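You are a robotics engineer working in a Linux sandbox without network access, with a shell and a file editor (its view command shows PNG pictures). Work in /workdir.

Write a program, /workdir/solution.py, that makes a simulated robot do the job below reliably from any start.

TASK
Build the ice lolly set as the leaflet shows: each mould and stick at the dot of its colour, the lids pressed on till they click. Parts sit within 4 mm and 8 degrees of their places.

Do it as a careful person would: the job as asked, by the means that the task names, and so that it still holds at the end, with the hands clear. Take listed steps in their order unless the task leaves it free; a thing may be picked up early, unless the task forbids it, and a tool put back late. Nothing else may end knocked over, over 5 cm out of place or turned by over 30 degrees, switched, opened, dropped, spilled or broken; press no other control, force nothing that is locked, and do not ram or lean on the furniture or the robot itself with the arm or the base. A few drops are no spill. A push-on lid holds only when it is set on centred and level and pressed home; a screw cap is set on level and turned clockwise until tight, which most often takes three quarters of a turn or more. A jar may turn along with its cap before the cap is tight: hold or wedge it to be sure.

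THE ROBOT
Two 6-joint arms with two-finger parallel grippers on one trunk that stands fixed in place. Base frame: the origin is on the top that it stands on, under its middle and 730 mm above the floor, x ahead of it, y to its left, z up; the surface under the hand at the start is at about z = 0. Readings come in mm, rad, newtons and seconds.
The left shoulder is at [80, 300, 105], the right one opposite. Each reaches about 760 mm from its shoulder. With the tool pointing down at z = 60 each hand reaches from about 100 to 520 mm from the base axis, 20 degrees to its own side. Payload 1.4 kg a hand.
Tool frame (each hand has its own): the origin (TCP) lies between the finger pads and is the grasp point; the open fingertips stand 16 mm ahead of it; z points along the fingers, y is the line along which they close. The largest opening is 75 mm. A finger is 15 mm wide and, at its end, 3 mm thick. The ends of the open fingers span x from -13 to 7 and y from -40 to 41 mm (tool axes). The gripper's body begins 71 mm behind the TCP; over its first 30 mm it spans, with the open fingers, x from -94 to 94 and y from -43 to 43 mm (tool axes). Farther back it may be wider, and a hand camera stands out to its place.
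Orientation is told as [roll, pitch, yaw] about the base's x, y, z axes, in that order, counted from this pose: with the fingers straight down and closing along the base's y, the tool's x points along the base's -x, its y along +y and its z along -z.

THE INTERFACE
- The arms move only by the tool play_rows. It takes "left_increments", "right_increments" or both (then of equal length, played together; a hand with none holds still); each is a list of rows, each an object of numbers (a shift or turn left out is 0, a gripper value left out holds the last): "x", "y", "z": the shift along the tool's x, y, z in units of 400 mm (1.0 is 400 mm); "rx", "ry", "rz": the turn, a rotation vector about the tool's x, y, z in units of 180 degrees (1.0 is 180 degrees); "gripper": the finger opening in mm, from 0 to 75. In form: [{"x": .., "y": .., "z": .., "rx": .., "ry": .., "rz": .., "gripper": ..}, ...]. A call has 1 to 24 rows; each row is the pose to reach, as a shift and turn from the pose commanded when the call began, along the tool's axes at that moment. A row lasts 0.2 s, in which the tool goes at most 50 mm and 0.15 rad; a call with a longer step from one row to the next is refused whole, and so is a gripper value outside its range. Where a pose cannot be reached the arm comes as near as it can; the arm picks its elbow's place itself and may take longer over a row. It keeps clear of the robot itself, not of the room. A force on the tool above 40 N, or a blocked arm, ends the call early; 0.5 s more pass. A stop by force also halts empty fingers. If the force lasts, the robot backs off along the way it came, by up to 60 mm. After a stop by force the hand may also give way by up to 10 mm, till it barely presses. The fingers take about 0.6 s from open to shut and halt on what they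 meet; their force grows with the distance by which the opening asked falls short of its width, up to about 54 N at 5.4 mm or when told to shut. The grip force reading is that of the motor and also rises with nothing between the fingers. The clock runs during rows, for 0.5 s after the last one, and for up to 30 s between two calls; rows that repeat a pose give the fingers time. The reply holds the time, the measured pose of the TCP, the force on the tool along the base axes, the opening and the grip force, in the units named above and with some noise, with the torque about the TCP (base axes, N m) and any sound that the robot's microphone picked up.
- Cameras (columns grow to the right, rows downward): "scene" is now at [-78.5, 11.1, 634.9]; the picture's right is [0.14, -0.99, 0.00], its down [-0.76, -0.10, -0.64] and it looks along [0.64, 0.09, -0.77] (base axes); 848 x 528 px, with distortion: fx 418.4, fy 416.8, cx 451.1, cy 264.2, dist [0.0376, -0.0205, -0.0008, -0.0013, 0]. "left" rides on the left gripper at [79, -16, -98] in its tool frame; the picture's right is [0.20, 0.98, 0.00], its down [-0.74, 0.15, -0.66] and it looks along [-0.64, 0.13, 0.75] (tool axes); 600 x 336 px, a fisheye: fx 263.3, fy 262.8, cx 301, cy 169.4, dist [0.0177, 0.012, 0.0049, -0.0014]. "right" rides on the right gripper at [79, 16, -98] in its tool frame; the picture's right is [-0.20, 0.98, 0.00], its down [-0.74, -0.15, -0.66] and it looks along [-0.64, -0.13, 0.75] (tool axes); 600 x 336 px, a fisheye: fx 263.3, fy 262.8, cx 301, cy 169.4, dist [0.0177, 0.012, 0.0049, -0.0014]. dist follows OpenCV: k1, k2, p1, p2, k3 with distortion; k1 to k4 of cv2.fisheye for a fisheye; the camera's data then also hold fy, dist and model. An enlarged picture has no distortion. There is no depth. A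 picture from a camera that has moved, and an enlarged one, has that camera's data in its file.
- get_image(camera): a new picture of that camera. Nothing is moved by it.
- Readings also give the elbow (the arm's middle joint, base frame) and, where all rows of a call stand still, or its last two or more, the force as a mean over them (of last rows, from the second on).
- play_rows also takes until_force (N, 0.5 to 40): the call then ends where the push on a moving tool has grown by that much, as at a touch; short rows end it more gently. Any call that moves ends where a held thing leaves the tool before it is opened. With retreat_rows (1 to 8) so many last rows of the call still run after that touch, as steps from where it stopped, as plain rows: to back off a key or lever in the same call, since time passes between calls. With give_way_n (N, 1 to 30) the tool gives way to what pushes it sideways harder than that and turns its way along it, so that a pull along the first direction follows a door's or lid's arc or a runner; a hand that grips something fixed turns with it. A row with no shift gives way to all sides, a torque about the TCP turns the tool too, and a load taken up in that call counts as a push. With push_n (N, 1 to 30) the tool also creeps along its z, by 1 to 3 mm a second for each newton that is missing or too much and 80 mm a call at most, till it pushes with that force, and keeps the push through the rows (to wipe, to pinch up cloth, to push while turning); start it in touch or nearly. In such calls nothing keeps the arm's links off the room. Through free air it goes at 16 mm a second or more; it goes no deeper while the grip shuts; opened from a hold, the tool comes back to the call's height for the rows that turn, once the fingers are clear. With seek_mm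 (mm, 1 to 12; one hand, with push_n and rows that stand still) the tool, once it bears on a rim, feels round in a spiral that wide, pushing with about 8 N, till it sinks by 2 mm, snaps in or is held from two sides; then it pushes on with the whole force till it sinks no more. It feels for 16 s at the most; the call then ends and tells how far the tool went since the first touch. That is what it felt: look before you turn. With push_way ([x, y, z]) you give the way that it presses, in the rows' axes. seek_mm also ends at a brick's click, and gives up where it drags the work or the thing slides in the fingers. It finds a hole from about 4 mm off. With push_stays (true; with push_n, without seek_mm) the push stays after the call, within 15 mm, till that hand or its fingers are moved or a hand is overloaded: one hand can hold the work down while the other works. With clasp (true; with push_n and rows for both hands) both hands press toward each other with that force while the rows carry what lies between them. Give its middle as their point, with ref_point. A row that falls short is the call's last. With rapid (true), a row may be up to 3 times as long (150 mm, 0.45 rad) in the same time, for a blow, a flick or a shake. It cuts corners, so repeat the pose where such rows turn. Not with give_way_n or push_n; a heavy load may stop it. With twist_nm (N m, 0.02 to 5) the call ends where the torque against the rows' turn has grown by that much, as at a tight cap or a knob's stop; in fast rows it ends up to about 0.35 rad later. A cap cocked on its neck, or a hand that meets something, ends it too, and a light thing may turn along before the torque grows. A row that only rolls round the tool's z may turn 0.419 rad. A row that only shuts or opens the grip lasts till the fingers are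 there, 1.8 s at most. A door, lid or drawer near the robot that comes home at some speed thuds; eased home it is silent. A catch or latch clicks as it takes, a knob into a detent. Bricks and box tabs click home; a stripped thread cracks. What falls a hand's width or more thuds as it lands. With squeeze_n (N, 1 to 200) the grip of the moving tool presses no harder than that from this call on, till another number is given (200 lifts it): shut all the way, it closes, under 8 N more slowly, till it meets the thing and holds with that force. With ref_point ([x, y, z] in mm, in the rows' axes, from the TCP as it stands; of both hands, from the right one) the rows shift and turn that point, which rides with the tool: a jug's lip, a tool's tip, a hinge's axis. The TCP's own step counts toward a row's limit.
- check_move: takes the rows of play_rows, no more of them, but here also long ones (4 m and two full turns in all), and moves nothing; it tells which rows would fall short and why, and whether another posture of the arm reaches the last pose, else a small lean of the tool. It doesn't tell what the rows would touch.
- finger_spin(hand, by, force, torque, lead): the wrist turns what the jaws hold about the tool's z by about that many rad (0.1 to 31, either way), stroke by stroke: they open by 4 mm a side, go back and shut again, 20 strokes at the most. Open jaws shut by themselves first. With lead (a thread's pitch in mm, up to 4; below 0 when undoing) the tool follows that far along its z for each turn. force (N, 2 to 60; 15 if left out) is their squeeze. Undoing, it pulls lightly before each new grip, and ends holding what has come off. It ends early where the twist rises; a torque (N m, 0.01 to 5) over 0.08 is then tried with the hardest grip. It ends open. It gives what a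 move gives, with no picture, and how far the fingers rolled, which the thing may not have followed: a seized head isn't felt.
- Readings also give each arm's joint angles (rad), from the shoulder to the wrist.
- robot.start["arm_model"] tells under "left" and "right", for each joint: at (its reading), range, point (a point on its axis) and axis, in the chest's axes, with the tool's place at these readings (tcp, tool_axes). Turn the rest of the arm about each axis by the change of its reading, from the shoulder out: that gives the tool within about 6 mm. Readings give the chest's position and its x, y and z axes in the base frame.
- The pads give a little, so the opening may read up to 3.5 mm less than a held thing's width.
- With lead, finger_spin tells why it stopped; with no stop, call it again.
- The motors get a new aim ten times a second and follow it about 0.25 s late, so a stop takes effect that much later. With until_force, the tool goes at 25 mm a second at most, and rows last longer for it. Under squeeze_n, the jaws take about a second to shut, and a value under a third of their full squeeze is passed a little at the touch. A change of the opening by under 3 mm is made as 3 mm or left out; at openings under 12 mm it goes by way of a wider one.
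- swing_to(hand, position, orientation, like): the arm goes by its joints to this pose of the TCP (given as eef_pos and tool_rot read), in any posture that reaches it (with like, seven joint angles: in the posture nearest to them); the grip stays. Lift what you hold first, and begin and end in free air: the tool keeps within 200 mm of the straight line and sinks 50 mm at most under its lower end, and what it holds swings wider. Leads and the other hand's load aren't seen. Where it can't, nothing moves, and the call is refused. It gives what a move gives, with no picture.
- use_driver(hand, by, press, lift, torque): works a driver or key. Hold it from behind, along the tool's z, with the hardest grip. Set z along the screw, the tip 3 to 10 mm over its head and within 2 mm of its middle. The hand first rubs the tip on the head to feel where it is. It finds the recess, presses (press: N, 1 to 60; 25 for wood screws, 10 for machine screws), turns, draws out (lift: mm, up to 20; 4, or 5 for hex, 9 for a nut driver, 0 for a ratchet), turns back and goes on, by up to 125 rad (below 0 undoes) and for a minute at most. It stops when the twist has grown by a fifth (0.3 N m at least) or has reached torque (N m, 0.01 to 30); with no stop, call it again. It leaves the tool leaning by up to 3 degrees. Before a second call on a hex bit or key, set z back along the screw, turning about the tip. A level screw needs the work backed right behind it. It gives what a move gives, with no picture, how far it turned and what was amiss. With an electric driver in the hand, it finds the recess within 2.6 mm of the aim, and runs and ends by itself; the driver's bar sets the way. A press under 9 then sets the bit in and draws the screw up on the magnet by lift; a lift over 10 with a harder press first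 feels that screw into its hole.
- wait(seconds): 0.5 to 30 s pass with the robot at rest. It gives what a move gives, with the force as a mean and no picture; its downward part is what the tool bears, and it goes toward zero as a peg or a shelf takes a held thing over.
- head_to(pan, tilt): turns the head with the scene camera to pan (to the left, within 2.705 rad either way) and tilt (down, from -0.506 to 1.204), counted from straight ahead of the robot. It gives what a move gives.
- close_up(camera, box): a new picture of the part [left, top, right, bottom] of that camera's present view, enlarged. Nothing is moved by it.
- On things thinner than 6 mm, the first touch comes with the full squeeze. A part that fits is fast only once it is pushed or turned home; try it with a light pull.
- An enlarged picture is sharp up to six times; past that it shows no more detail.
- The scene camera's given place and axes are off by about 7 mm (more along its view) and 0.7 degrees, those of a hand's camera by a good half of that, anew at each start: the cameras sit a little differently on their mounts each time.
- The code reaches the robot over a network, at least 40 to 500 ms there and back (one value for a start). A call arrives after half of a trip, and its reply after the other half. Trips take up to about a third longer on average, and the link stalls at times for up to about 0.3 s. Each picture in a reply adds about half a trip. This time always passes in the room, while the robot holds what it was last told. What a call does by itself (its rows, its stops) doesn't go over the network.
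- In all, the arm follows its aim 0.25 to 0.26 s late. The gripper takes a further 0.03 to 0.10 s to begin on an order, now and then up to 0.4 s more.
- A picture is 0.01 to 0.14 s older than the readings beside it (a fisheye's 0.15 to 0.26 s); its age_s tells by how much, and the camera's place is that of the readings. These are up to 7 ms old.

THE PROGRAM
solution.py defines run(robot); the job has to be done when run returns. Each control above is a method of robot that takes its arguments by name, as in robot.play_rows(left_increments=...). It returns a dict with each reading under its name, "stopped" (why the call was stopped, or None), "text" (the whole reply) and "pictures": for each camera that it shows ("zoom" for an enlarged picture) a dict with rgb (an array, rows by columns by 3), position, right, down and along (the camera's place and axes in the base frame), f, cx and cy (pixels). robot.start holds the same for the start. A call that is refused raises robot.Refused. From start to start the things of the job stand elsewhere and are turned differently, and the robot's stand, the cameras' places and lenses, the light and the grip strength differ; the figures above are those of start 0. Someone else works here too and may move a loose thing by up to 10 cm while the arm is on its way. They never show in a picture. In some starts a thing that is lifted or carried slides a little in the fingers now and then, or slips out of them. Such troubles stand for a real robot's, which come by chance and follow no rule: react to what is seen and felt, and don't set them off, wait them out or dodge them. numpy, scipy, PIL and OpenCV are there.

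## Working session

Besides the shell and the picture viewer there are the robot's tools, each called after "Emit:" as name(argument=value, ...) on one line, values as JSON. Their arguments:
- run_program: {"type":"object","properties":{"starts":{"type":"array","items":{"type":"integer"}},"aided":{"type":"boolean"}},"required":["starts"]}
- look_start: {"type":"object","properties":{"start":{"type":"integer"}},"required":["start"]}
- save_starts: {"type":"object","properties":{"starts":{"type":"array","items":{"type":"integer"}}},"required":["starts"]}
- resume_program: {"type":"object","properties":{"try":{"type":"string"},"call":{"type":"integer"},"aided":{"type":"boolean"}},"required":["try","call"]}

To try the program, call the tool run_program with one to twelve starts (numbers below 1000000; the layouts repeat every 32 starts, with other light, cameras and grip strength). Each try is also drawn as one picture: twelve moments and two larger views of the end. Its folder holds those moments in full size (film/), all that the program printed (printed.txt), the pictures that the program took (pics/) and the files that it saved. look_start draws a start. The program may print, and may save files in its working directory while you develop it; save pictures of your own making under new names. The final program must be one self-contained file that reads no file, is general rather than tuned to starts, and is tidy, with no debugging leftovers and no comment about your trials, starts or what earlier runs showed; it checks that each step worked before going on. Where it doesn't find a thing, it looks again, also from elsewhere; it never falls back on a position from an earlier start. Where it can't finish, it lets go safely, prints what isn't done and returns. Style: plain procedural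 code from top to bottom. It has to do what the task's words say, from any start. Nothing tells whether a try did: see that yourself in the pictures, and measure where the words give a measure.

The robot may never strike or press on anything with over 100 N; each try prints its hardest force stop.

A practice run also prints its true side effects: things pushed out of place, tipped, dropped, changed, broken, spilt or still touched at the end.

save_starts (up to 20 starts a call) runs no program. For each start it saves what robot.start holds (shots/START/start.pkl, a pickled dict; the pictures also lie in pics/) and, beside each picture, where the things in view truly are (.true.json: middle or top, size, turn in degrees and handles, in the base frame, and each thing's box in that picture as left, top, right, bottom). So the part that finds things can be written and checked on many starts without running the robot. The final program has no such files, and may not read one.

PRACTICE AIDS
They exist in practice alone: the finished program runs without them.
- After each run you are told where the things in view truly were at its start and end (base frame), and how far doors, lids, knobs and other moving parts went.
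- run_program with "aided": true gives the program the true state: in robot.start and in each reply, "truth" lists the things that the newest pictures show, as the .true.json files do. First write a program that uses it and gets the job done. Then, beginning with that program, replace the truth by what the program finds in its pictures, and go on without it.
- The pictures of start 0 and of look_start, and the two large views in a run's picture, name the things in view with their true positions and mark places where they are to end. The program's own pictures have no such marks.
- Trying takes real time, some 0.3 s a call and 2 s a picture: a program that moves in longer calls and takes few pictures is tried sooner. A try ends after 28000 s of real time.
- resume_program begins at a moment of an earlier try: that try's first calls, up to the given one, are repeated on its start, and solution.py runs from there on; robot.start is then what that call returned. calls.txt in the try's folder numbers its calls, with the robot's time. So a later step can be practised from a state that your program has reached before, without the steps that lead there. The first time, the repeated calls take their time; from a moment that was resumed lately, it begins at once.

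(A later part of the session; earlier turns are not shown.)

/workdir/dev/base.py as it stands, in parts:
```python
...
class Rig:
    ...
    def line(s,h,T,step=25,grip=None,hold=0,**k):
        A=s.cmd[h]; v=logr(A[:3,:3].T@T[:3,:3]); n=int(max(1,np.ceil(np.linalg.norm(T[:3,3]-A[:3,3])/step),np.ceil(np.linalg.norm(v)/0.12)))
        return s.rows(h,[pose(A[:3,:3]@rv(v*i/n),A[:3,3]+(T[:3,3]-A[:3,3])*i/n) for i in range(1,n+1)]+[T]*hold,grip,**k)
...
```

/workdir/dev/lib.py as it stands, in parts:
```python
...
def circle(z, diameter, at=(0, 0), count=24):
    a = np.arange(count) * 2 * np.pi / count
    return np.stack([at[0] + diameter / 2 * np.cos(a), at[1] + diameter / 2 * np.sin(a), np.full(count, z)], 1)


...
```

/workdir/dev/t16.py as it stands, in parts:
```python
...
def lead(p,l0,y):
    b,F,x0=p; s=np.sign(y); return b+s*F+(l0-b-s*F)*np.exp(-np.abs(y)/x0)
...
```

```bash
cd /workdir; cat dev/debug.py dev/x1.py dev/emu.py dev/b.sh dev/ed.py dev/v.py; ls runs; ls shots | head -50
```

```text
# ======== development hooks
import pickle as _pk, os as _os, time as _tm, copy as _cp, traceback as _tb, json as _js
np.set_printoptions(precision=1, suppress=True, linewidth=200)
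_CFG = _js.load(open('/workdir/dev/cfg.json'))
_LOG = open('log.txt', 'w', buffering=1)
_G = Record(n=0, t=0, job=None, t0=_tm.time(), k=0, pics=[])
def _p(*a): print(f'[{_G.n} {_G.t:.0f}s {_tm.time()-_G.t0:.0f}r]', *a, file=_LOG)
class _Robot:
    def __init__(s, r): s.r = r; s.start = r.start; s.Refused = r.Refused
    def __getattr__(s, name):
        f = getattr(s.r, name)
        def call(**k):
            out = f(**k); _G.n += 1; _G.t = out.get('t', _G.t); _G.last = out
            if name in ('close_up', 'get_image'): _G.pics = _G.pics[-1:] + [out['pictures']]
            if name == 'play_rows':
                extra = [l for l in out['text'].split('\n') if not l.startswith(('left_', 'right_', 't:', 'chest', 'head'))]
                extra = [l for l in extra if l.strip() and not l.startswith(('stops so far', 'hardest'))]
                if 'heard' in out['text'] and _CFG.get('keys'): _p(list(out))
                extra = [l for l in extra if 'joints allow' not in l]
                if (extra and _CFG.get('text')) or out['stopped'] or any(w in out['text'] for w in ('sound', 'short', 'click', 'thud', 'leant', 'heard')): _p('   TEXT', extra)
            return out
        return call
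def _say(t): return f"{t.colour} {t.kind} {middle_of(t)} yaw {np.degrees(heading(t.T[:3,1]))-90:.1f} tilt {np.degrees(np.arccos(np.clip(t.T[2,2],-1,1))):.1f} m {getattr(t,'match',0):.2f}/{getattr(t,'seen',0):.0f}"
def _six(v): return np.r_[v[:3], np.degrees(v[3:])]
def _overlay(view, things, scene):
    im = (255 * np.clip(view.image / np.percentile(view.image, 99.5), 0, 1) ** .75).astype(np.uint8)[..., ::-1].copy()
    for t in things:
        for u, v in edge_points(view, t, scene, 6).uv: cv2.circle(im, (int(u * 16), int(v * 16)), 13, (255, 0, 255) if t.colour != 'purple' else (0, 255, 0), -1, cv2.LINE_AA, 4)
    return cv2.resize(im, (im.shape[1] * 500 // im.shape[0], 500), interpolation=cv2.INTER_AREA)
def _shot(views, things, scene, tag):
    _os.makedirs('dbg', exist_ok=True)
    cv2.imwrite(f'dbg/{_G.n:04d}_{tag}.jpg', np.hstack([_overlay(v, things, scene) for v in views]), [1, 88])
def _wrap(name):
    def deco(new):
        old = globals()[name]; globals()[name] = lambda *a, **k: new(old, *a, **k)
    return deco
def _slim(v):
    v = _cp.copy(v); v.image = np.float16(v.image); return v
@_wrap('look')
def _(old, job, arm, points, targets, freedoms, *a):
    T0, g0 = arm.T, arm.grasp
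    pre = _pk.dumps((_bare(job), arm.hand, points, targets, freedoms, a)) if _CFG.get('keep') else 0
    views = old(job, arm, points, targets, freedoms, *a)
    who = _tb.extract_stack()[-3].name
    _p('  look', who, 'hand', _six(offset(pose(T0[:3, 3]), arm.T @ inv(T0))), '|', *[_six(f.moved) for f in freedoms], '|', *[f'{t.kind} {t.match:.2f}/{t.seen:.0f}' for t in targets])
    _shot(views, targets, everything(job), who)
    if _CFG.get('keep'): _pk.dump((pre, _G.pics[-2:], who), open(f'dbg/{_G.n:04d}.pkl', 'wb'))
    return views
@_wrap('find_stand')
def _(old, job):
    T = job.base.T; r = old(job); _p('  stand', _six(offset(T, job.base.T @ inv(T))), f'{job.base.match:.2f}'); return r
@_wrap('fit_arm')
def _(old, job, arm, s):
    before = _six(offset(job.base.T, s[-1][1] @ inv(arm.T @ arm.mount))); old(job, arm, s)
    _p('  cal', arm.hand, len(s), f'm {job.base.match:.2f} pred', before, 'after', _six(offset(job.base.T, s[-1][1] @ inv(arm.T @ arm.mount))))
@_wrap('calibrate')
def _(old, job, arm):
    old(job, arm); _p('calibrated', arm.hand, 'zero', np.degrees(arm.zero), 'mount', _six(offset(np.eye(4), inv(arm.told_mount) @ arm.mount)), 'stand', _six(offset(job.base.T, arm.stand)))
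@_wrap('settle')
def _(old, job, arm, T, *a):
    n = _G.n; left = old(job, arm, T, *a)
    _p('    settle', a, 'x', _G.n - n, f'z {T[2,3]:.1f} left', left, f'{np.degrees(gap_between(arm.T,T)[1]):.1f}deg F', np.array(_G.last[arm.hand + '_force'])); return left
@_wrap('reach')
def _(old, job, arm, T, *a):
    P = arm.T[:3, 3]; old(job, arm, T, *a)
    if _CFG.get('reach'): _p('      reach', T[:3, 3] - P, 'err', T[:3, 3] - arm.T[:3, 3], f'{np.degrees(gap_between(arm.T,T)[1]):.1f}deg bias', np.round(np.degrees(arm.bias) * 100))
@_wrap('route')
def _(old, job, arm, *a):
    way, gaps = old(job, arm, *a); _p('    route', arm.hand, len(way), f'gaps {gaps[0]:.0f} {gaps.min():.0f} {gaps[-1]:.0f}', way[-1]); return way, gaps
@_wrap('set_fingers')
def _(old, job, arm, *a):
    old(job, arm, *a); _p('    fingers', *a, '->', arm.opening, _G.last[arm.hand + '_grip_force'])
@_wrap('press')
def _(old, job, arm, f):
    z = arm.T[:3, 3].copy(); old(job, arm, f); _p('    press', f, 'moved', arm.T[:3, 3] - z, 'clicks', job.clicks)
@_wrap('survey')
def _(old, job, *a):
    n = len(job.parts); old(job, *a)
    _p('survey', a, 'missing', [(c, missing(job, c)) for c in WANTED if missing(job, c)])
    for t in job.parts[n:]: _p('   ', _say(t))
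@_wrap('choose')
def _(old, job, seats):
    plan = old(job, seats); T = plan.item.T @ plan.grips[0][0]
    _p('PLAN', _say(plan.item), 'x', plan.x, plan.arm.hand, f'cost {plan.cost:.1f} skew {plan.skew is not UPRIGHT} tilt {np.degrees(np.arccos(-T[2,2])):.0f}', [f'{w} {t[:3, 3]} {t[:3, 2]}' for t, w in plan.grips], 'meet' if plan.meeting is not None else '')
    return plan
@_wrap('place')
def _(old, job, arm, x):
    item = arm.held
    try: old(job, arm, x)
    finally: _p('PLACED' if item.seat is not None else 'FAILED', _say(item), 'off', carry(inv(drawn_pose(job, item.kind, x)), middle_of(item)) - item.shape.middle)
@_wrap('free_hands')
def _(old, job):
    _p('STUCK', _tb.format_exc().strip().split('\n')[-1]); old(job)
def _bare(job):
    j = _cp.copy(job); j.robot = None; j.lenses = {c: Record(lens=v.lens, image=np.zeros(v.image.shape[:2] + (0,))) for c, v in job.lenses.items()}
    return j
def _save(job, name): _pk.dump(_bare(job), open(name, 'wb'))
@_wrap('fill_a_seat')
def _(old, job):
    _G.job = job; _save(job, f'job_{_G.n}.pkl')
    if empty_seats(job)[0][0] == _CFG.get('until') or _G.k >= _CFG.get('seats', 99): raise SystemError('done')
    _G.k += 1; old(job)
def _load(name):
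    job = _pk.load(open(name, 'rb'))
    for t in job.room + everything(job): t.shape = SHAPES[t.kind]; t.__dict__.setdefault('shifts', 0)
    for a in job.arms.values(): a.__dict__.setdefault('bias', np.zeros(6))
    return job
_run = run
def run(robot):
    robot = _Robot(robot)
    try:
        if _CFG.get('resume'):
            job = _load(_CFG['resume']); job.robot = robot; _G.n = int(_CFG['resume'].split('_')[-1][:-4])
            if _CFG.get('exp'): exec(open(_CFG['exp']).read(), globals()); experiment(job)
            else: build(job)
        else: _run(robot)
    except SystemError: pass
    except Exception: print(_tb.format_exc()[-700:])
    finally:
        _p('END', _tb.format_exc()[-1500:])
        if _G.job: print('seated', sum(t.seat is not None for t in _G.job.parts), 'calls', _G.n, f'real {_tm.time()-_G.t0:.0f}')
def experiment(job):
    rng = np.random.default_rng(2); out = []
    for kind, colour, hand, which in (('stick', 'yellow', 'left', 24), ('lid', 'white', 'left', 48), ('filler', 'pink', 'right', 38)):
        arm = job.arms[hand]; oth = other_arm(job, arm)
        item = [t for t in job.parts if (t.kind, t.colour) == (kind, colour)][0]
        g = grips_of(kind); c = pick_costs(job, arm, item, g) + 5 * (g.widths != which) + 3 * (np.arccos(-g.tools[:, 2, 2]) - .3) ** 2
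        k = c.argmin(); T0 = item.T
        pick(job, arm, item, g.tools[k], g.widths[k], UPRIGHT); Tp = arm.T
        # show it to the other hand's camera from several sides
        for want in (X, Y, -X, unit(X + Y), unit(X - Z), unit(Y - Z), -Z):
            n = 60000
            poses = spin(Z, rng.uniform(-3.2, 3.2, n)) @ spin(Y, np.arccos(rng.uniform(-1, 1, n))) @ spin(Z, rng.uniform(-3.2, 3.2, n))
            mid = rng.uniform((280, -60, 200), (420, 60, 300), (n, 3)); poses[:, :3, 3] = mid - poses[:, :3, :3] @ item.shape.middle
            a1 = link_angles(arm, poses @ inv(arm.grasp))
            z = -(poses[:, :3, :3] @ want); x = unit(np.cross(z, rng.normal(size=(n, 3)))); cam = np.tile(np.eye(4), (n, 1, 1))
            cam[:, :3, :3] = np.stack([x, np.cross(z, x), z], 2); cam[:, :3, 3] = mid - z * 175
            cam = cam @ spin(X, -0.25)
            a2 = link_angles(oth, cam @ inv(oth.mount))
            ok = np.flatnonzero((joint_room(a1) > .15) & (joint_room(a2) > .15))
            for i in ok[:200]:
                b1, b2 = arm_balls(arm, a1[i], arm.opening, True), arm_balls(oth, a2[i], 75)
                if min(clearance(b1, obstacles(job, item)), clearance(b2, obstacles(job, item)), clearance(b1, arm_parts(oth, oth.fix @ link_poses(a2[i], oth.hand), 75))) > 25: break
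            else:
                _p('no pose', kind, want); continue
            try:
                park(job, oth); travel(job, arm, a1[i]); travel(job, oth, a2[i], 75); take_in(job, job.robot.wait(seconds=.5))
            except Stuck as e: _p(e); continue
            views = [close_view(job, c, around(item, 10)) for c in (oth.hand, arm.hand, 'scene')]
            out.append((kind, colour, want, item.T, [_slim(v) for v in views])); _pk.dump(out, open('views.pkl', 'wb'))
        park(job, oth)
        if kind == 'stick':
            T = resting(kind, colour, KINDS[kind].rests[1], 0, np.array([200, 100, 0])).T
            try: put_down(job, arm)
            except Exception as e: _p('put', e); travel(job, arm, link_angles(arm, leaning((200, 120, 130), -1, .3))); let_go(job, arm)
        else:
            travel(job, arm, link_angles(arm, Tp)); settle(job, arm, T0 @ inv(arm.grasp)); let_go(job, arm); reach(job, arm, above(arm, arm.T, 45))
        park(job, arm)
import pickle,numpy as np,cv2,sys,time,os,json
os.system('cat /workdir/src/p*.py > /workdir/dev/lib.py') if not os.environ.get('NOBUILD') else 0
import lib as S, mont
np.set_printoptions(precision=1,suppress=True,linewidth=170)
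class Emu:
    def __init__(s,run):
        s.L=pickle.load(open(run+'/log.pkl','rb')); s.start=s.L[0]['start']; s.wide=s.L[1]['pic']; s.tiles=[l['pic'] for l in s.L[4:]]; s.n=0
    def get_image(s,camera): return dict(pictures={camera:s.wide})
    def close_up(s,camera,box):
        s.n+=1; v=S.Record(lens=s.wide,T=np.eye(4)); r=S.sight_line(v,np.array([box[:2],box[2:]],float)); r=r[:,:2]/r[:,2:]
        f=min(848/(r[1,0]-r[0,0]),527/(r[1,1]-r[0,1])); c=np.array([424,263.5])-f*r.mean(0)
        u,w=np.meshgrid(np.arange(848.),np.arange(527.)); P=np.stack([(u-c[0])/f,(w-c[1])/f,u*0+1],-1)
        uv=S.project(v,P).astype(np.float32); out=ref=cv2.remap(s.wide['rgb'],uv[...,0],uv[...,1],cv2.INTER_CUBIC); best=np.zeros(u.shape)
        for t in s.tiles:
            uv=S.project(S.Record(lens=t),P).astype(np.float32); m=np.minimum(np.minimum(uv[...,0],846-uv[...,0]),np.minimum(uv[...,1],525-uv[...,1]))
            if (m>best).any():
                im=cv2.remap(t['rgb'],uv[...,0],uv[...,1],cv2.INTER_CUBIC); g=ref[m>0].mean()/im[m>0].mean()
                out=np.where((m>best)[...,None],np.clip(im*g,0,255),out); best=np.maximum(m,best)
        return dict(pictures=dict(zoom=dict({k:s.wide[k] for k in('position','right','down','along')},rgb=out.astype(np.uint8),f=f,cx=c[0],cy=c[1])))
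def newjob(e):
    job=S.Record(robot=e,arms={h:S.new_arm(e.start,h) for h in S.SIDE},white={},lenses={},scene_fix=np.eye(4),parts=[],fixtures=[],room=[S.thing('table',T=np.eye(4)),S.thing('trunk',T=np.eye(4))])
    for h,a in job.arms.items(): S.note_tool(a,S.read_tool(e.L[1]['r'],h))
    return job
def overlay(view,things,scale=1,scene=None):
    im=cv2.resize((255*np.clip(view.image/np.percentile(view.image,99.5),0,1)**.75).astype(np.uint8)[...,::-1],None,fx=scale,fy=scale,interpolation=cv2.INTER_CUBIC)
    for t in things:
        if len(t.shape.edges): P=S.edge_points(view,t,[x for x in scene or things if x.kind not in('wall','table','trunk')],3).uv
        else:
            for o in S.outlines(view,t) if t.kind not in('wall','table','trunk') else []: cv2.polylines(im,[np.int32(o*scale)],True,(255,255,0),1)
            P=S.pixels(view,S.carry(t.T,np.outer(np.arange(-600,600,10),S.Y))) if t.kind=='wall' else []
        for u,v in P: cv2.circle(im,(int(((u+.5)*scale-.5)*16),int(((v+.5)*scale-.5)*16)),10,(0,0,255),-1,cv2.LINE_AA,4)
    return im
def tilt(t): return np.degrees(np.arccos(np.clip(t.T[2,2],-1,1)))
def say(t): return f"{t.colour} {t.kind} {S.middle_of(t)} yaw {np.degrees(S.heading(t.T[:3,1]))-90:.0f} tilt {tilt(t):.0f} m {getattr(t,'match',0):.2f} seen {getattr(t,'seen',0):.0f}"
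import glob
def load_look(run,n):
    pre,pics,who=pickle.load(open(glob.glob(f'/workdir/runs/{run}*/dbg/{n:04d}.pkl')[0],'rb'))
    job,hand,points,targets,freedoms,a=pickle.loads(pre)
    for t in job.room+S.everything(job): t.shape=S.SHAPES[t.kind]
    it=iter(pics); job.robot=S.Record(close_up=lambda **k:dict(pictures=next(it)),get_image=lambda **k:dict(pictures=next(it)))
    return job,job.arms[hand],points,targets,freedoms,a
def read_pic(f):
    p=json.load(open(f[:-3]+'json')); p={k:(np.array(v) if isinstance(v,list) else v) for k,v in p.items()}; p['rgb']=cv2.imread(f)[...,::-1].copy(); return p
def load_job(run,n):
    job=pickle.load(open(glob.glob(f'/workdir/runs/{run}*/job_{n}.pkl')[0],'rb'))
    for t in job.room+S.everything(job): t.shape=S.SHAPES[t.kind]
    return job
def why_not(job,item,hand,skew=S.UPRIGHT,top=12):
    arm=job.arms[hand]; g=S.grips_of(item.kind); tools=item.T@g.tools@skew
    ang=S.link_angles(arm,tools); room=S.joint_room(ang-arm.zero); rows=[]
    ok=np.flatnonzero((room>0.04)&(tools[:,2,2]<=0))
    obs=S.obstacles(job,item)
    for k in ok:
        parts=S.arm_parts(arm,arm.fix@S.link_poses(ang[k],hand),g.widths[k]+S.SPARE)[:5]
        G=np.array([[S.clearance(S.balls_of(p),[o]) for o in obs]+[4*S.clearance(S.balls_of(p),[item])-2] for p in parts])
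        i,j=np.unravel_index(G.argmin(),G.shape)
        rows.append((G.min(),f"{parts[i].kind} vs {(obs+[item])[j].colour} {(obs+[item])[j].kind}",g.widths[k],g.tools[k][:3,3],np.round(tools[k][:3,2],2),np.round(ang[k],2),G.min(1)))
    rows.sort(key=lambda r:-r[0])
    print(len(ok),'reachable')
    for r in rows[:top]: print(f'{r[0]:.1f}',*r[1:])
#!/bin/bash
cd /workdir; echo "${1:-{\}}" > dev/cfg.json; cat src/p*.py dev/debug.py > solution.py; python3 -m pyflakes solution.py 2>/dev/null | grep -v "redefinition" | head; python3 -c "import ast;ast.parse(open('solution.py').read())"; cat dev/cfg.json
import glob,re
def rep(old,new,count=1):
    hits=[f for f in sorted(glob.glob('/workdir/src/p*.py'))+['/workdir/dev/debug.py'] if old in open(f).read()]
    assert len(hits)==1,(old[:60],hits)
    s=open(hits[0]).read(); assert count!=1 or s.count(old)==1,(old[:60],s.count(old))
    open(hits[0],'w').write(s.replace(old,new))
def fn(text):
    """replace the top-level function named in the LAST def of text by text"""
    name=re.findall(r'^def (\w+)\(',text,re.M)[-1]
    for f in sorted(glob.glob('/workdir/src/p*.py')):
        s=open(f).read(); m=re.search(r'^def '+name+r'\(.*?(?=^\S|\Z)',s,re.M|re.S)
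        if m:
            open(f,'w').write(s[:m.start()]+text.strip('\n')+'\n\n\n'+s[m.end():]); return
    raise KeyError(name)
def drop(name):
    for f in sorted(glob.glob('/workdir/src/p*.py')):
        s=open(f).read(); m=re.search(r'^def '+name+r'\(.*?(?=^\S|\Z)',s,re.M|re.S)
        if m: open(f,'w').write(s[:m.start()]+s[m.end():]); return
    raise KeyError(name)
import sys,glob,cv2,mont
d=glob.glob(f'/workdir/runs/{sys.argv[1]}*')[0]
f=[glob.glob(f'{d}/dbg/{int(n):04d}_*.jpg')[0] for n in sys.argv[2].split(',')]
mont.mont([cv2.imread(x) for x in f],int(sys.argv[3]) if len(sys.argv)>3 else 2,'/workdir/tmp/a.png',int(sys.argv[4]) if len(sys.argv)>4 else 950,[x.split('/')[-1] for x in f])
002_start1
004_start3
005_start3
006_start3
007_start3
008_start3
009_start8
010_start12
010_start2
011_start10
012_start10
013_start0
014_start0
015_start0
016_start0
017_start0
018_start0
019_start0
020_start0
021_start0
022_start0
023_start0
024_start0
025_start0
025_start3
026_start3
0
1
10
11
12
13
14
15
16
17
18
19
2
20
21
22
23
24
25
26
27
28
29
3
30
31
4
5
6
7
8
9
```

```bash
cd /workdir/dev; ./b.sh '{"keep":1,"reach":1,"exp":"/workdir/dev/x1.py","resume":"/workdir/runs/015_start0/job_86.pkl"}'
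```

```text
{"keep":1,"reach":1,"exp":"/workdir/dev/x1.py","resume":"/workdir/runs/015_start0/job_86.pkl"}
```

Emit:
resume_program(try="015_start0", call=86)

```text
start 0: the program ran to its end; ended at 294 s after 68 calls; force stops 0; side effects: none; picture: runs/027_start0/film.png
truly, at the start (base frame, mm): lolly stand base middle [322.0, 51.0, 13.0], turned -81.0 degrees; end frame middle [370.0, -266.0, 43.0], turned 0.0 degrees; end frame middle [435.0, -266.0, 43.0], turned 0.0 degrees; mould deck middle [340.0, -170.0, 24.0], turned 0.0 degrees; lolly mould middle [379.0, 516.0, 38.0], turned 46.0 degrees; lolly stick middle [393.0, 344.0, 58.0], turned 0.0 degrees; lolly mould middle [540.0, 356.0, 11.0], turned 164.0 degrees; lolly stick middle [287.0, 344.0, 58.0], turned 0.0 degrees; lolly mould middle [295.0, 473.0, 38.0], turned -112.0 degrees; lolly stick middle [449.0, 344.0, 58.0], turned 0.0 degrees; lolly mould middle [394.0, 418.0, 47.0], turned 0.0 degrees; lolly stick middle [341.0, 344.0, 58.0], turned 0.0 degrees; lolly mould middle [208.0, 483.0, 38.0], turned -105.0 degrees; lolly stick middle [233.0, 344.0, 58.0], turned 0.0 degrees; lolly filler middle [392.0, -364.0, 32.0], turned -83.0 degrees; drip lid middle [286.0, 266.0, 17.0], turned 0.0 degrees
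truly, at the end (base frame, mm): lolly stand base middle [322.0, 51.0, 13.0], turned -81.0 degrees; end frame middle [370.0, -266.0, 43.0], turned 0.0 degrees; end frame middle [435.0, -266.0, 43.0], turned 0.0 degrees; mould deck middle [340.0, -170.0, 24.0], turned 0.0 degrees; lolly mould middle [379.0, 516.0, 38.0], turned 46.0 degrees; lolly stick middle [393.0, 344.0, 58.0], turned 0.0 degrees; lolly mould middle [540.0, 356.0, 11.0], turned 164.0 degrees; lolly stick middle [287.0, 344.0, 58.0], turned 0.0 degrees; lolly mould middle [295.0, 473.0, 38.0], turned -112.0 degrees; lolly stick middle [449.0, 344.0, 58.0], turned 0.0 degrees; lolly mould middle [394.0, 418.0, 47.0], turned 0.0 degrees; lolly stick middle [209.0, 152.0, 5.0], turned 62.0 degrees; lolly mould middle [208.0, 483.0, 38.0], turned -105.0 degrees; lolly stick middle [233.0, 344.0, 58.0], turned 0.0 degrees; lolly filler middle [392.0, -364.0, 32.0], turned -83.0 degrees; drip lid middle [286.0, 266.0, 17.0], turned 0.0 degrees
                     ~~~~~~~~~~^^^^^
  File "<string>", line 37, in experiment
  File "solution.py", line 1120, in park
    travel(job, arm, PARKED)
    ~~~~~~^^^^^^^^^^^^^^^^^^
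  File "solution.py", line 1114, in travel
    drive(job, arm, way[kept], opening)
    ~~~~~^^^^^^^^^^^^^^^^^^^^^^^^^^^^^^
  File "solution.py", line 1104, in drive
    play(job, arm, np.clip(commands, JOINT_LOW + 0.005, JOINT_HIGH - 0.005), opening)
    ~~~~^^^^^^^^^^^^^^^^^^^^^^^^^^^^^^^^^^^^^^^^^^^^^^^^^^^^^^^^^^^^^^^^^^^^^^^^^^^^^
  File "solution.py", line 1054, in play
    raise Stuck(f"the {arm.hand} arm refuses: {why}")
<run_path>.Stuck: the left arm refuses: row 2 steps farther than a row can; nothing moved
```

```bash
cd /workdir; grep -v "route\|fingers [0-9]" runs/027_start0/log.txt | cut -c1-230 | head -90; ls runs/027_start0
```

```text
[88 157s 59r]       reach [ 1.8  0.5 -8.5] err [1.3 0.2 0.6] 0.6deg bias [ -2.  -1.   3. -25.   4.  -4.]
[88 157s 59r]     settle (3, 2) x 1 z 128.4 left [1.3 0.2 0.6] 0.6deg F [ 0.4 -0.9  1.7]
[90 157s 61r]   look pick hand [ 1.2 -2.1 -1.  -0.2 -0.2 -0.1] | [-1.   0.2  0.5  0.8  0.9  1.3] | stick 0.73/244
[91 159s 61r]       reach [ -0.4   2.  -10.9] err [0.6 0.1 1.5] 0.4deg bias [  2.  -6.  -2. -24.  -3.  -6.]
[91 159s 61r]     settle (1.5, 3) x 1 z 116.0 left [0.6 0.1 1.5] 0.4deg F [-0.9  0.7  0.5]
[92 160s 62r]       reach [  0.6   0.1 -18.5] err [-0.3  0.6  0.6] 0.1deg bias [  5.  -5.  -7. -17.  -3.  -9.]
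[92 160s 62r]     settle (2, 1) x 1 z 96.0 left [-0.3  0.6  0.6] 0.1deg F [-0.2 -0.2  2.1]
[93 161s 62r]       reach [-0.3  0.6 -3.4] err [0.5 0.7 0.4] 0.0deg bias [  8.  -0. -14. -13.  -4. -12.]
[94 162s 63r]       reach [0.5 0.7 0.4] err [0.5 0.1 2.4] 0.4deg bias [  8.  -9. -20. -10.  -4. -14.]
[95 163s 63r]       reach [0.5 0.1 2.4] err [-1.2 -0.3 -0.7] 0.3deg bias [  8. -10. -16.  -6.  -5. -12.]
[95 163s 63r]     settle (0.8, 3) x 3 z 92.0 left [-1.2 -0.3 -0.7] 0.3deg F [-1.3 -0.4 -1.7]
[97 167s 65r]       reach [ 0.  0. 46.] err [-0.5 -0.4 -1.1] 0.3deg bias [  6.  -4. -15.  -2.  -4. -11.]
[99 167s 67r]   look see_held hand [ 0.4 -1.  -0.  -0.2 -0.1  0. ] | [ 1.  -0.8 -1.3  0.  -1.4 -0.7] | stick 0.78/278
[150 280s 150r] put 
[152 287s 154r]    TEXT ['heard: thud']
[153 294s 157r] END NoneType: None

calls.txt
dbg
film
film.png
log.txt
pics
printed.txt
solution.py
views.pkl
```

```bash
cd /workdir; cat runs/027_start0/log.txt | cut -c1-200 | tail -50; python3 -c "
import pickle
v=pickle.load(open('runs/027_start0/views.pkl','rb')) if 0 else None
"; ls -la runs/027_start0
```

```text
[86 0s 57r]     route left 30 gaps 80 14 14 [ 0.2 -0.   1.8  1.1 -0.1 -0.2]
[88 157s 59r]       reach [ 1.8  0.5 -8.5] err [1.3 0.2 0.6] 0.6deg bias [ -2.  -1.   3. -25.   4.  -4.]
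[88 157s 59r]     settle (3, 2) x 1 z 128.4 left [1.3 0.2 0.6] 0.6deg F [ 0.4 -0.9  1.7]
[90 157s 61r]   look pick hand [ 1.2 -2.1 -1.  -0.2 -0.2 -0.1] | [-1.   0.2  0.5  0.8  0.9  1.3] | stick 0.73/244
[91 159s 61r]       reach [ -0.4   2.  -10.9] err [0.6 0.1 1.5] 0.4deg bias [  2.  -6.  -2. -24.  -3.  -6.]
[91 159s 61r]     settle (1.5, 3) x 1 z 116.0 left [0.6 0.1 1.5] 0.4deg F [-0.9  0.7  0.5]
[92 160s 62r]       reach [  0.6   0.1 -18.5] err [-0.3  0.6  0.6] 0.1deg bias [  5.  -5.  -7. -17.  -3.  -9.]
[92 160s 62r]     settle (2, 1) x 1 z 96.0 left [-0.3  0.6  0.6] 0.1deg F [-0.2 -0.2  2.1]
[93 161s 62r]       reach [-0.3  0.6 -3.4] err [0.5 0.7 0.4] 0.0deg bias [  8.  -0. -14. -13.  -4. -12.]
[94 162s 63r]       reach [0.5 0.7 0.4] err [0.5 0.1 2.4] 0.4deg bias [  8.  -9. -20. -10.  -4. -14.]
[95 163s 63r]       reach [0.5 0.1 2.4] err [-1.2 -0.3 -0.7] 0.3deg bias [  8. -10. -16.  -6.  -5. -12.]
[95 163s 63r]     settle (0.8, 3) x 3 z 92.0 left [-1.2 -0.3 -0.7] 0.3deg F [-1.3 -0.4 -1.7]
[96 165s 64r]     fingers 0 45 -> 22.3 40.8
[97 167s 65r]       reach [ 0.  0. 46.] err [-0.5 -0.4 -1.1] 0.3deg bias [  6.  -4. -15.  -2.  -4. -11.]
[99 167s 67r]   look see_held hand [ 0.4 -1.  -0.  -0.2 -0.1  0. ] | [ 1.  -0.8 -1.3  0.  -1.4 -0.7] | stick 0.78/278
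[99 167s 67r]     route left 98 gaps 14 14 80 [-0.6  0.1  2.4 -1.3 -0.2  1.5]
[101 177s 73r]     route right 53 gaps 80 28 36 [ 0.1 -0.3  2.5 -1.   0.8 -1.5]
[106 183s 79r]     route right 54 gaps 35 28 80 [ 0.  -0.6  1.2  1.4  0.   0. ]
[107 189s 81r]     route left 37 gaps 80 80 80 [-0.6 -0.1  2.4 -0.9 -0.4  0.1]
[108 192s 83r]     route right 57 gaps 80 30 35 [ 0.2 -0.2  2.3 -0.5  0.9 -1.4]
[113 198s 90r]     route right 57 gaps 40 34 80 [ 0.  -0.6  1.2  1.4  0.   0. ]
[114 204s 93r]     route left 38 gaps 80 80 80 [-0.5 -0.3  2.4 -0.5 -1.2 -1.2]
[115 208s 95r]     route right 42 gaps 80 23 36 [ 0.7 -0.8  2.4  0.2  0.  -1.6]
[120 214s 102r]     route right 41 gaps 41 28 80 [ 0.  -0.6  1.2  1.4  0.   0. ]
[121 219s 104r]     route left 78 gaps 80 75 80 [-0.5  0.1  2.5 -1.1 -0.6  1.8]
[123 226s 109r]     route right 35 gaps 80 33 33 [ 0.5  0.   1.3  1.3  0.2 -1.3]
[128 231s 114r]     route right 35 gaps 33 33 80 [ 0.  -0.6  1.2  1.4  0.   0. ]
[129 235s 117r]     route left 28 gaps 80 80 80 [-0.7 -0.4  2.   0.5  0.3  1.8]
[130 238s 118r]     route right 48 gaps 80 24 24 [0.4 0.  1.8 0.2 1.1 0.9]
[135 244s 124r]     route right 48 gaps 24 24 80 [ 0.  -0.6  1.2  1.4  0.   0. ]
[136 249s 127r]     route left 49 gaps 80 80 80 [-0.8 -0.4  2.2  0.  -0.2  0.2]
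[137 254s 130r]     route right 40 gaps 80 39 41 [ 0.7 -0.9  2.5  0.1  0.3  0.8]
[142 259s 135r]     route right 40 gaps 41 38 80 [ 0.  -0.6  1.2  1.4  0.   0. ]
[143 264s 138r]     route left 70 gaps 80 80 80 [-0.2 -0.2  1.7  1.2 -0.8  1.8]
[144 269s 141r]     route right 46 gaps 80 31 31 [ 0.5 -0.1  1.9 -0.   1.2  0.2]
[149 275s 147r]     route right 46 gaps 30 30 80 [ 0.  -0.6  1.2  1.4  0.   0. ]
[150 280s 150r] put 
[150 280s 150r]     route left 67 gaps 80 47 47 [-0.9 -0.3  2.   1.1 -0.  -0.1]
[152 287s 154r]    TEXT ['heard: thud']
[152 287s 154r]     fingers 33 -> 33.4 0.1
[152 287s 154r]     route left 81 gaps 4 4 80 [ 0.  -0.6  1.2  1.4  0.   0. ]
[153 294s 157r] END NoneType: None

total 49352
drwxr-xr-x  5 agent agent     4096 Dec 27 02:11 .
drwxr-xr-x 29 agent agent     4096 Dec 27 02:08 ..
-rw-r--r--  1 agent agent     3015 Jan  1  1970 calls.txt
drwxr-xr-x  2 agent agent     4096 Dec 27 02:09 dbg
drwxr-xr-x  2 agent agent     4096 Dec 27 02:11 film
-rw-r--r--  1 agent agent  1289926 Jan  1  1970 film.png
-rw-r--r--  1 agent agent     3434 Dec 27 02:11 log.txt
drwxr-xr-x  2 agent agent     4096 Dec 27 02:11 pics
-rw-r--r--  1 agent agent      701 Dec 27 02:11 printed.txt
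-rw-r--r--  1 agent agent    91365 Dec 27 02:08 solution.py
-rw-r--r--  1 agent agent 49117310 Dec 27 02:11 views.pkl
```

```bash
cd /workdir; head -c 1500 runs/027_start0/calls.txt; echo; cat dev/m5.py; echo ------; cat dev/m4.py; echo -----; cat dev/e9.py; ls runs/025_start3 runs/026_start3
```

```text
1 1.3 s head_to
2 4.2 s play_rows
3 7.2 s play_rows
4 7.4 s get_image
5 7.9 s close_up
6 8.5 s get_image
7 8.9 s get_image
8 9.4 s close_up
9 10.9 s close_up
10 11.7 s close_up
11 12.2 s close_up
12 13.6 s close_up
13 15.8 s close_up
14 16.5 s close_up
15 17.4 s close_up
16 18.0 s close_up
17 19.2 s close_up
18 20.0 s close_up
19 20.6 s close_up
20 22.8 s play_rows
21 23.1 s get_image
22 26.7 s play_rows
23 27.9 s wait
24 28.2 s get_image
25 33.1 s play_rows
26 34.3 s wait
27 34.6 s get_image
28 37.3 s play_rows
29 38.6 s wait
30 38.8 s get_image
31 44.6 s play_rows
32 45.9 s wait
33 46.1 s get_image
34 50.0 s play_rows
35 51.2 s wait
36 51.5 s get_image
37 55.2 s play_rows
38 56.5 s wait
39 56.7 s get_image
40 61.6 s play_rows
41 62.9 s wait
42 63.2 s get_image
43 68.6 s play_rows
44 69.9 s wait
45 70.2 s get_image
46 76.1 s play_rows
47 77.7 s play_rows
48 78.0 s get_image
49 82.5 s play_rows
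50 83.8 s wait
51 84.1 s get_image
52 88.1 s play_rows
53 89.4 s wait
54 89.6 s get_image
55 93.3 s play_rows
56 94.6 s wait
57 94.8 s get_image
58 98.2 s play_rows
59 99.5 s wait
60 99.7 s get_image
61 105.0 s play_rows
62 106.3 s wait
63 106.5 s get_image
64 109.8 s play_rows
65 111.1 s wait
66 111.3 s get_image
67 117.4 s play_rows
68 119.6 s play_rows
69 120.8 s wait
70 121.1 s get_image
71 124.2 s play_rows
72 125.4 s wait
73 125.7 s get_image
74 128.8 s play_rows
75 130.1 s wait
76 130.3 s get_image
77 134.4 s play_rows
78 135.7 s wait
79 135.9 s get_image
80 140.9 s play_rows
81
from meas import *
from scipy.optimize import least_squares,fsolve
L=pickle.load(open('/workdir/runs/013_start0/log.pkl','rb'))
W=L[1]['pic']; B=pose(rz(np.radians(-81)),(322,51,0)); sh=base_shape(BASE0)
z=L[8]['pic']; C=init(z,[(sh,B)],B[:3,3],sd=4); C0=cam_pose(z)
T=pose(p=(341,344,9))
def kit(d):
    def holder(w,l,h,x,y,r=3): return loft([ring(0,w,l,r,(x,y)),ring(h,w,l,r,(x,y)),ring(h,w-3,l-3,1.5,(x,y))],first=(0,0,1),caps=(0,0))
    st=loft([ring(0,4,12,1),ring(d['z1'],4,12,1),ring(d['z1'],d['w1'],d['l1'],3),ring(d['z2'],10,24,3),ring(90,10,24,3),ring(98,8,18,3)])
    return [(join(loft([sq(-9,d['tl'],d['tw'],(d['tx'],d['ty'])),sq(0,d['tl'],d['tw'],(d['tx'],d['ty']))]),*[holder(11.4,19.3,d['hh'],54*i,0) for i in range(-2,3)],*[holder(d['mw'],d['ml'],d['mh'],54*i,d['my'],4) for i in range(-2,3)]),T)]+[(st,T@pose(p=(54*i,0,0))) for i in range(-2,3)]
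def back(p,C,uv,zz): return fsolve(lambda xy:proj(p,app(inv(C),np.r_[xy,zz]))-uv,[300,0])
for uv in [(156,496),(631,493),(722,52),(345,57)]: print(back(L[7]['pic'],C,uv,9)-[341,344])
D=dict(z1=60,w1=9,l1=20,z2=66,tl=275,tw=225,tx=0,ty=-5,hh=32,mw=28,ml=46,mh=12,my=74)
fr=list(D); V=[L[i]['pic'] for i in (7,8,4)]
def build(x):
    d=dict(zip(fr,x)); return kit(d)+[(sh,B)],[twist(x[-6:],B[:3,3])@C]*3
x,info=bundle(np.r_[list(D.values()),np.zeros(6)],build,V,np.r_[[4]*len(fr),3,3,3,.01,.01,.01],sig=(8,6,5,4,3,2,1.5,1,1),gap=4)
print({k:round(float(v),1) for k,v in zip(fr,x)},info['inl']); th,cs=build(x); C=cs[0]
cv2.imwrite('/workdir/tmp/a.png',draw(V[0],C,th,1.5))
px=np.array([(307,76),(542,74),(328,236),(531,236)],float)
def corners(x):
    M=pose(rz(x[2])@ry(x[3]),(x[0],x[1],0)); return app(M,np.array([[0,x[4]/2,x[5]],[0,-x[4]/2,x[5]],[0,x[4]/2,0],[0,-x[4]/2,0]]))
r=least_squares(lambda x:(proj(W,app(inv(C),corners(x)))-px).ravel(),[520,0,0,.2,330,290]); print('leaflet',r.x,np.degrees(r.x[2:4]),r.fun)
for uv in [(220,173),(100,395),(600,171),(790,171)]: print('wall',back(W,C,uv,0))
im=cv2.GaussianBlur(W['rgb'].astype(np.float32),(0,0),.8); dk=im.min(2); im/=im[dk>np.percentile(dk,97)].mean(0); hsv=cv2.cvtColor(im,cv2.COLOR_RGB2HSV)
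for n,(u,v) in dict(mat=(400,380),matsh=(450,400),wall=(250,100),wall2=(100,250),wall3=(700,80),lid=(280,350),lidside=(290,359),base=(480,295),table=(420,255),tray=(265,340),cloth=(760,350),leaf=(480,85),arm=(100,470)).items(): print(n,hsv[v,u])
------
from meas import *
def deck(d):
    parts=[loft([sq(0,286,56),sq(6,286,56)],caps=(0,0))]
    def hole(x,w,l): return loft([sq(6,w,l,(x,0)),sq(0,w,l,(x,0))],first=(0,0,1),last=(0,0,-1),caps=(0,0))
    hs=[(-d['sx'],d['sw'],d['sl'])]+[(d['x0']+40*i,d['w'],d['l']) for i in range(5)]+[(d['fx'],d['fw'],d['fl']),(d['sx'],d['sw'],d['sl'])]
    parts+=[hole(*h) for h in hs]
    xs=[-143]+[v for x,w,l in hs for v in (x-w/2,x+w/2)]+[143]; fill=[]
    for a,b in zip(xs[::2],xs[1::2]): fill.append(loft([sq(0.05,b-a-.1,55.9,((a+b)/2,0)),sq(5.95,b-a-.1,55.9,((a+b)/2,0))]))
    for x,w,l in hs:
        for s in(-1,1): fill.append(loft([sq(z,w+.3,28-l/2-.1,(x,s*(14+l/4))) for z in(.05,5.95)]))
    e,t=join(*parts); return [((e,np.concatenate([t]+[f[1] for f in fill])),I4),
      (loft([sq(-21,d['tl'],d['tw'],(d['tx'],d['ty'])),sq(-12,d['tl'],d['tw'],(d['tx'],d['ty']))]),I4),
      (loft([circ(-12,d['hd'],(d['hx'],d['hy']),32),circ(d['hh'],d['hd'],(d['hx'],d['hy']),32),circ(d['hh'],d['hi'],(d['hx'],d['hy']),32)],first=(0,0,1),caps=(0,0)),I4)]
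T=pose(rz(np.radians(-18)),(372,-256,21))
D=dict(sx=132,sw=9,sl=25,x0=-100,w=23,l=41.5,fx=102,fw=17,fl=17,tl=270,tw=170,tx=0,ty=-42,hd=28,hx=-70,hy=-96,hh=12,hi=18)
V=[L3[i]['pic'] for i in (4,5,6)]
th=[(s,T@M) for s,M in deck(D)][:1]
cams=[init(p,th,T[:3,3],sd=4) for p in V]
ims=measure(deck,D,['sx','sw','sl','x0','w','l','fx','fw','fl'],V,cams,T,name='deck',sig=(3,2,2,1.5,1,1))
from scipy.optimize import fsolve
for vi,pts,z in [(0,[(245,415),(860,610)],-12),(1,[(324,117),(812,210)],-12),(0,[(734,316)],12),(0,[(710,360)],-12)]:
    for uv in pts: print(uv,fsolve(lambda xy:proj(V[vi],app(inv(ims[1][vi])@T,np.r_[xy,z]))-uv,[0,0]))
mont.mont(ims[0][:2],2,'/workdir/tmp/a.png',848)
-----
import pickle
def run(robot):
    job = Record(robot=robot, arms={hand: new_arm(robot.start, hand) for hand in SIDE}, clicks=0)
    rng = np.random.default_rng(1); L = []; last = {}
    old = robot.play_rows
    class R:
        Refused = robot.Refused
        def play_rows(s, **k):
            last['r'] = r = old(**k)
            if 'short' in r['text']: print([l for l in r['text'].split('\n') if 'short' in l])
            return r
    job.robot = R()
    for hand, arm in job.arms.items():
        s = SIDE[hand]
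        for q0 in ([-0.8 * s, 0.3, 1.35, 1.0, 0.1, -0.5 * s], [0, -0.2, 1.8, 1.0, 0, 0]):
            q0 = np.array(q0)
            play(job, arm, between(arm, [arm.command, q0], 30)[1:])
            way = np.ones(6)
            for k in range(60):
                way = np.where(rng.random(6) < 0.3, -way, way)
                way = np.where(np.abs(arm.command - q0) > 0.07, -np.sign(arm.command - q0), way)
                step = way * rng.choice([0.1, 0.25, 0.5, 1, 2], 6) * DEG
                c0, qa = arm.command, arm.q
                n = 1 if k < 30 else 3
                play(job, arm, [arm.command + step * (i + 1) / n for i in range(n)])
                L.append((hand, c0, qa, arm.command, arm.q, np.array(last['r'][hand + '_joint angles'])[[0, 1, 3, 4, 5, 6]]))
        play(job, arm, between(arm, [arm.command, PARKED], 30)[1:])
    pickle.dump(L, open('fric.pkl', 'wb'))
runs/025_start3:
calls.txt
film
film.png
fric.pkl
pics
printed.txt
solution.py

runs/026_start3:
calls.txt
film
film.png
fric.pkl
pics
printed.txt
solution.py
```

```bash
cd /workdir/dev; cat > f1.py <<'E'
import pickle,numpy as np,cv2,glob
from emu import *
L=[]
for f in ['025_start0','025_start3','026_start3']:
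    try: l=pickle.load(open(f'/workdir/runs/{f}/fric.pkl','rb')); print(f,len(l)); L.append(l)
    except Exception as e: print(f,e)
l=L[-1]
# plot: x = (command - previous q), y = q - previous q, per joint, first posture left
ims=[]
for blk in range(4):
  row=[]
  for j in range(6):
    im=np.full((260,260,3),255,np.uint8); cv2.line(im,(130,0),(130,260),(200,200,200)); cv2.line(im,(0,130),(260,130),(200,200,200))
    for k,(h,c0,qa,c,q,ja) in enumerate(l[blk*60:blk*60+60]):
        x=np.degrees(q[j]-qa[j]); y=np.degrees(c[j]-q[j])
        cv2.circle(im,(int(130+x*70),int(130-y*110)),2,(255,0,0) if k<30 else (0,0,255),-1)
    cv2.putText(im,f'j{j} {h}',(5,15),0,.5,(0,0,0)); row.append(im)
  ims.append(np.hstack(row))
cv2.imwrite('/workdir/tmp/a.png',np.vstack(ims))
E
python3 f1.py
```

```text
025_start0 216
025_start3 216
026_start3 240
```

View /workdir/tmp/a.png

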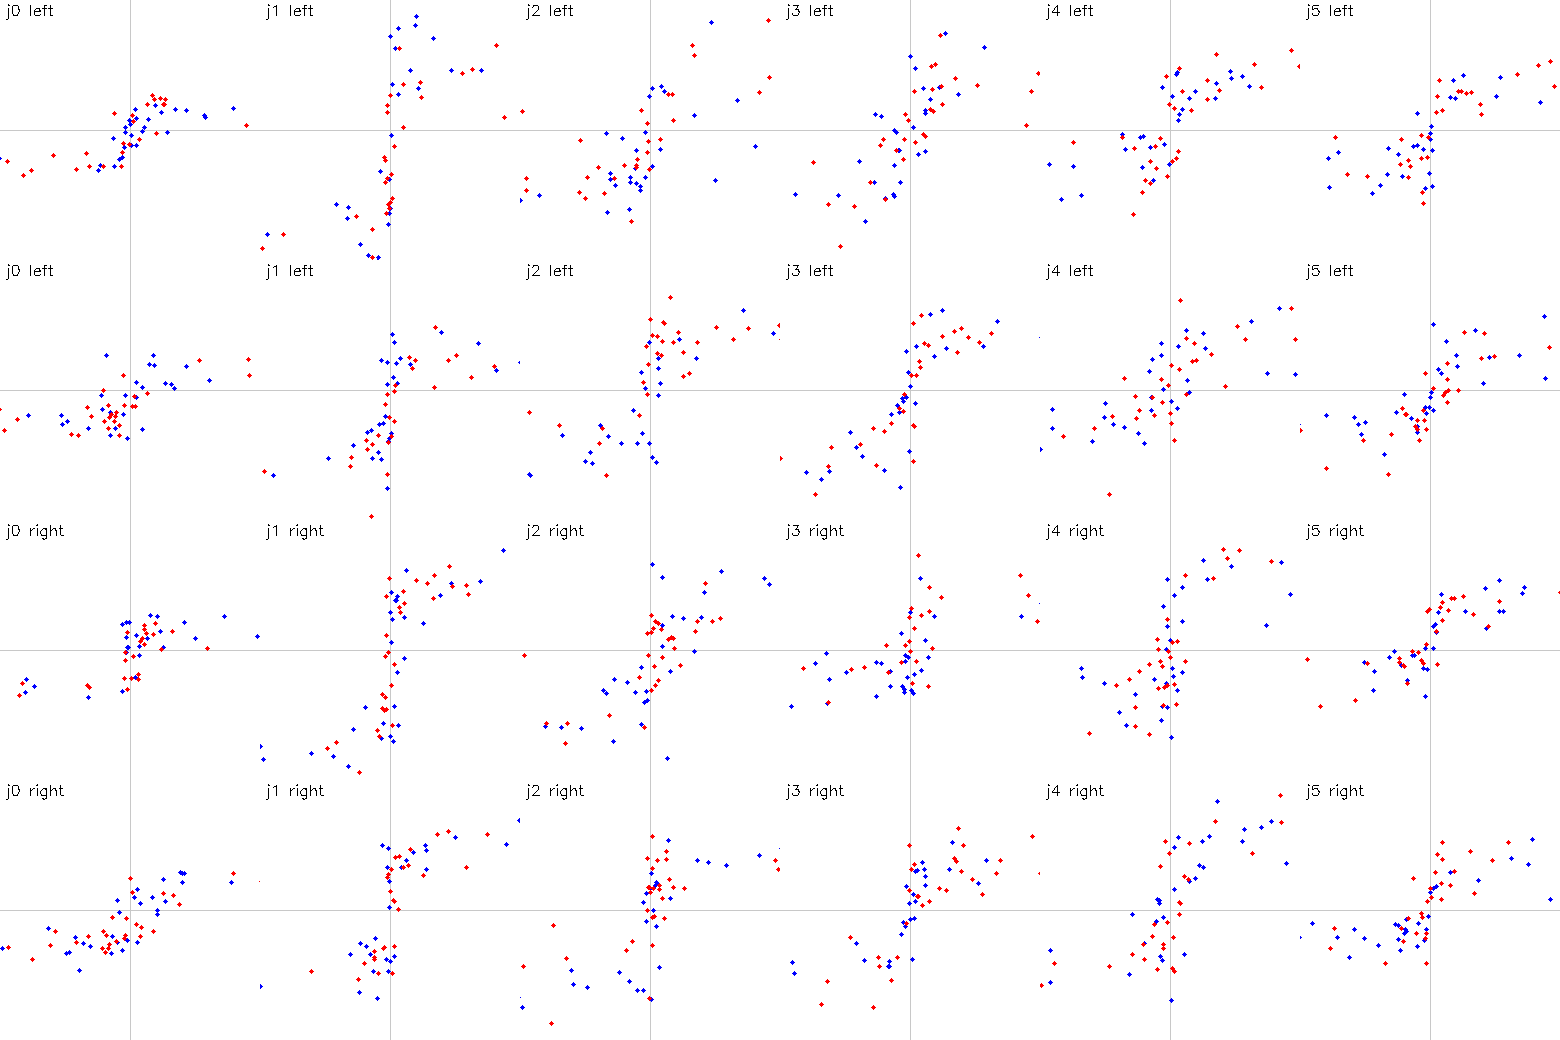

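```bash
cd /workdir/dev; cat > f2.py <<'E'
import pickle,numpy as np
from emu import *
from scipy.optimize import least_squares
np.set_printoptions(precision=3)
l=pickle.load(open('/workdir/runs/026_start3/fric.pkl','rb'))
D=np.degrees
C=np.array([D(x[3]) for x in l]).reshape(4,60,6); Q=np.array([D(x[4]) for x in l]).reshape(4,60,6); QA=np.array([D(x[2]) for x in l]).reshape(4,60,6); C0=np.array([D(x[1]) for x in l]).reshape(4,60,6)
JA=np.array([D(x[5]) for x in l]).reshape(4,60,6)
dq=Q-QA; lead=C-Q; lead0=C0-QA
for lo,hi in((0.03,.15),(.15,.35),(.35,.7),(.7,3)):
    r=[]
    for j in range(6):
        m=(np.abs(dq[:,1:,j])>lo)&(np.abs(dq[:,1:,j])<hi)&(dq[:,1:,j]*np.sign(dq[:,:-1,j])>0)&(np.abs(dq[:,:-1,j])>.15)
        d=((lead[:,1:,j]-lead0[:,1:,j])*np.sign(dq[:,1:,j]))[m]
        r.append(f'{d.mean():.2f}±{d.std():.2f}({m.sum()})')
    print(lo,hi,*r)
# same-direction small command steps: response ratio
dc=C-C0
for s in (.1,.25,.5,1):
    r=[]
    for j in range(6):
        m=(np.abs(np.abs(dc[:,1:,j])-s)<.01)&(dc[:,1:,j]*np.sign(dq[:,:-1,j])>0)&(np.abs(dq[:,:-1,j])>.15)
        d=(dq[:,1:,j]*np.sign(dc[:,1:,j]))[m]; r.append(f'{d.mean():.2f}±{d.std():.2f}({m.sum()})')
    print('same',s,*r)
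for s in (.1,.25,.5,1,2):
    r=[]
    for j in range(6):
        m=(np.abs(np.abs(dc[:,1:,j])-s)<.01)&(dc[:,1:,j]*np.sign(dq[:,:-1,j])<0)&(np.abs(dq[:,:-1,j])>.15)
        d=(dq[:,1:,j]*np.sign(dc[:,1:,j]))[m]; r.append(f'{d.mean():.2f}±{d.std():.2f}({m.sum()})')
    print('rev',s,*r)
print('reading noise', (np.diff(JA,axis=1)*np.array([1,1,1,1,1,1])-np.diff(Q,axis=1)).std((0,1)), (np.diff(JA,axis=1)+np.diff(Q,axis=1)).std((0,1)))
E
python3 f2.py
```

```text
0.03 0.15 -0.01±0.12(16) -0.25±0.39(21) -0.10±0.30(21) -0.09±0.28(20) -0.15±0.42(20) -0.03±0.21(19)
0.15 0.35 -0.05±0.13(26) -0.03±0.24(24) -0.12±0.34(30) -0.09±0.26(30) -0.15±0.25(16) -0.10±0.19(32)
0.35 0.7 -0.09±0.15(25) -0.19±0.23(20) -0.16±0.25(19) -0.09±0.36(17) -0.05±0.28(21) -0.05±0.20(30)
0.7 3 0.07±0.17(48) -0.03±0.28(27) 0.09±0.34(30) -0.02±0.27(38) 0.10±0.35(34) 0.06±0.21(44)
same 0.1 0.15±0.15(28) 0.21±0.20(21) 0.13±0.19(16) 0.13±0.20(19) 0.13±0.20(23) 0.18±0.14(26)
same 0.25 0.27±0.13(23) 0.30±0.20(20) 0.30±0.21(23) 0.32±0.26(18) 0.26±0.24(17) 0.28±0.18(26)
same 0.5 0.50±0.11(17) 0.49±0.17(14) 0.42±0.26(19) 0.40±0.27(23) 0.32±0.31(16) 0.50±0.16(22)
same 1 0.91±0.15(22) 0.90±0.28(9) 0.89±0.29(11) 0.94±0.27(17) 0.89±0.33(18) 0.91±0.18(22)
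rev 0.1 0.06±0.10(14) -0.11±0.12(9) -0.01±0.09(12) -0.00±0.10(12) -0.07±0.12(13) -0.07±0.14(13)
rev 0.25 0.09±0.11(13) -0.05±0.12(12) -0.08±0.16(16) -0.07±0.10(16) 0.06±0.16(8) -0.07±0.12(7)
rev 0.5 0.16±0.11(12) 0.02±0.05(9) 0.00±0.15(14) 0.07±0.20(18) 0.08±0.16(15) 0.12±0.13(14)
rev 1 0.45±0.12(10) 0.04±0.09(13) 0.33±0.30(10) 0.27±0.15(9) 0.30±0.21(18) 0.29±0.15(11)
rev 2 1.51±0.14(7) 0.56±0.38(11) 1.07±0.43(20) 0.92±0.36(15) 1.29±0.36(13) 1.34±0.23(14)
reading noise [1.353 0.074 0.104 0.084 1.013 1.187] [1.345 1.608 1.709 1.656 1.202 1.193]
```

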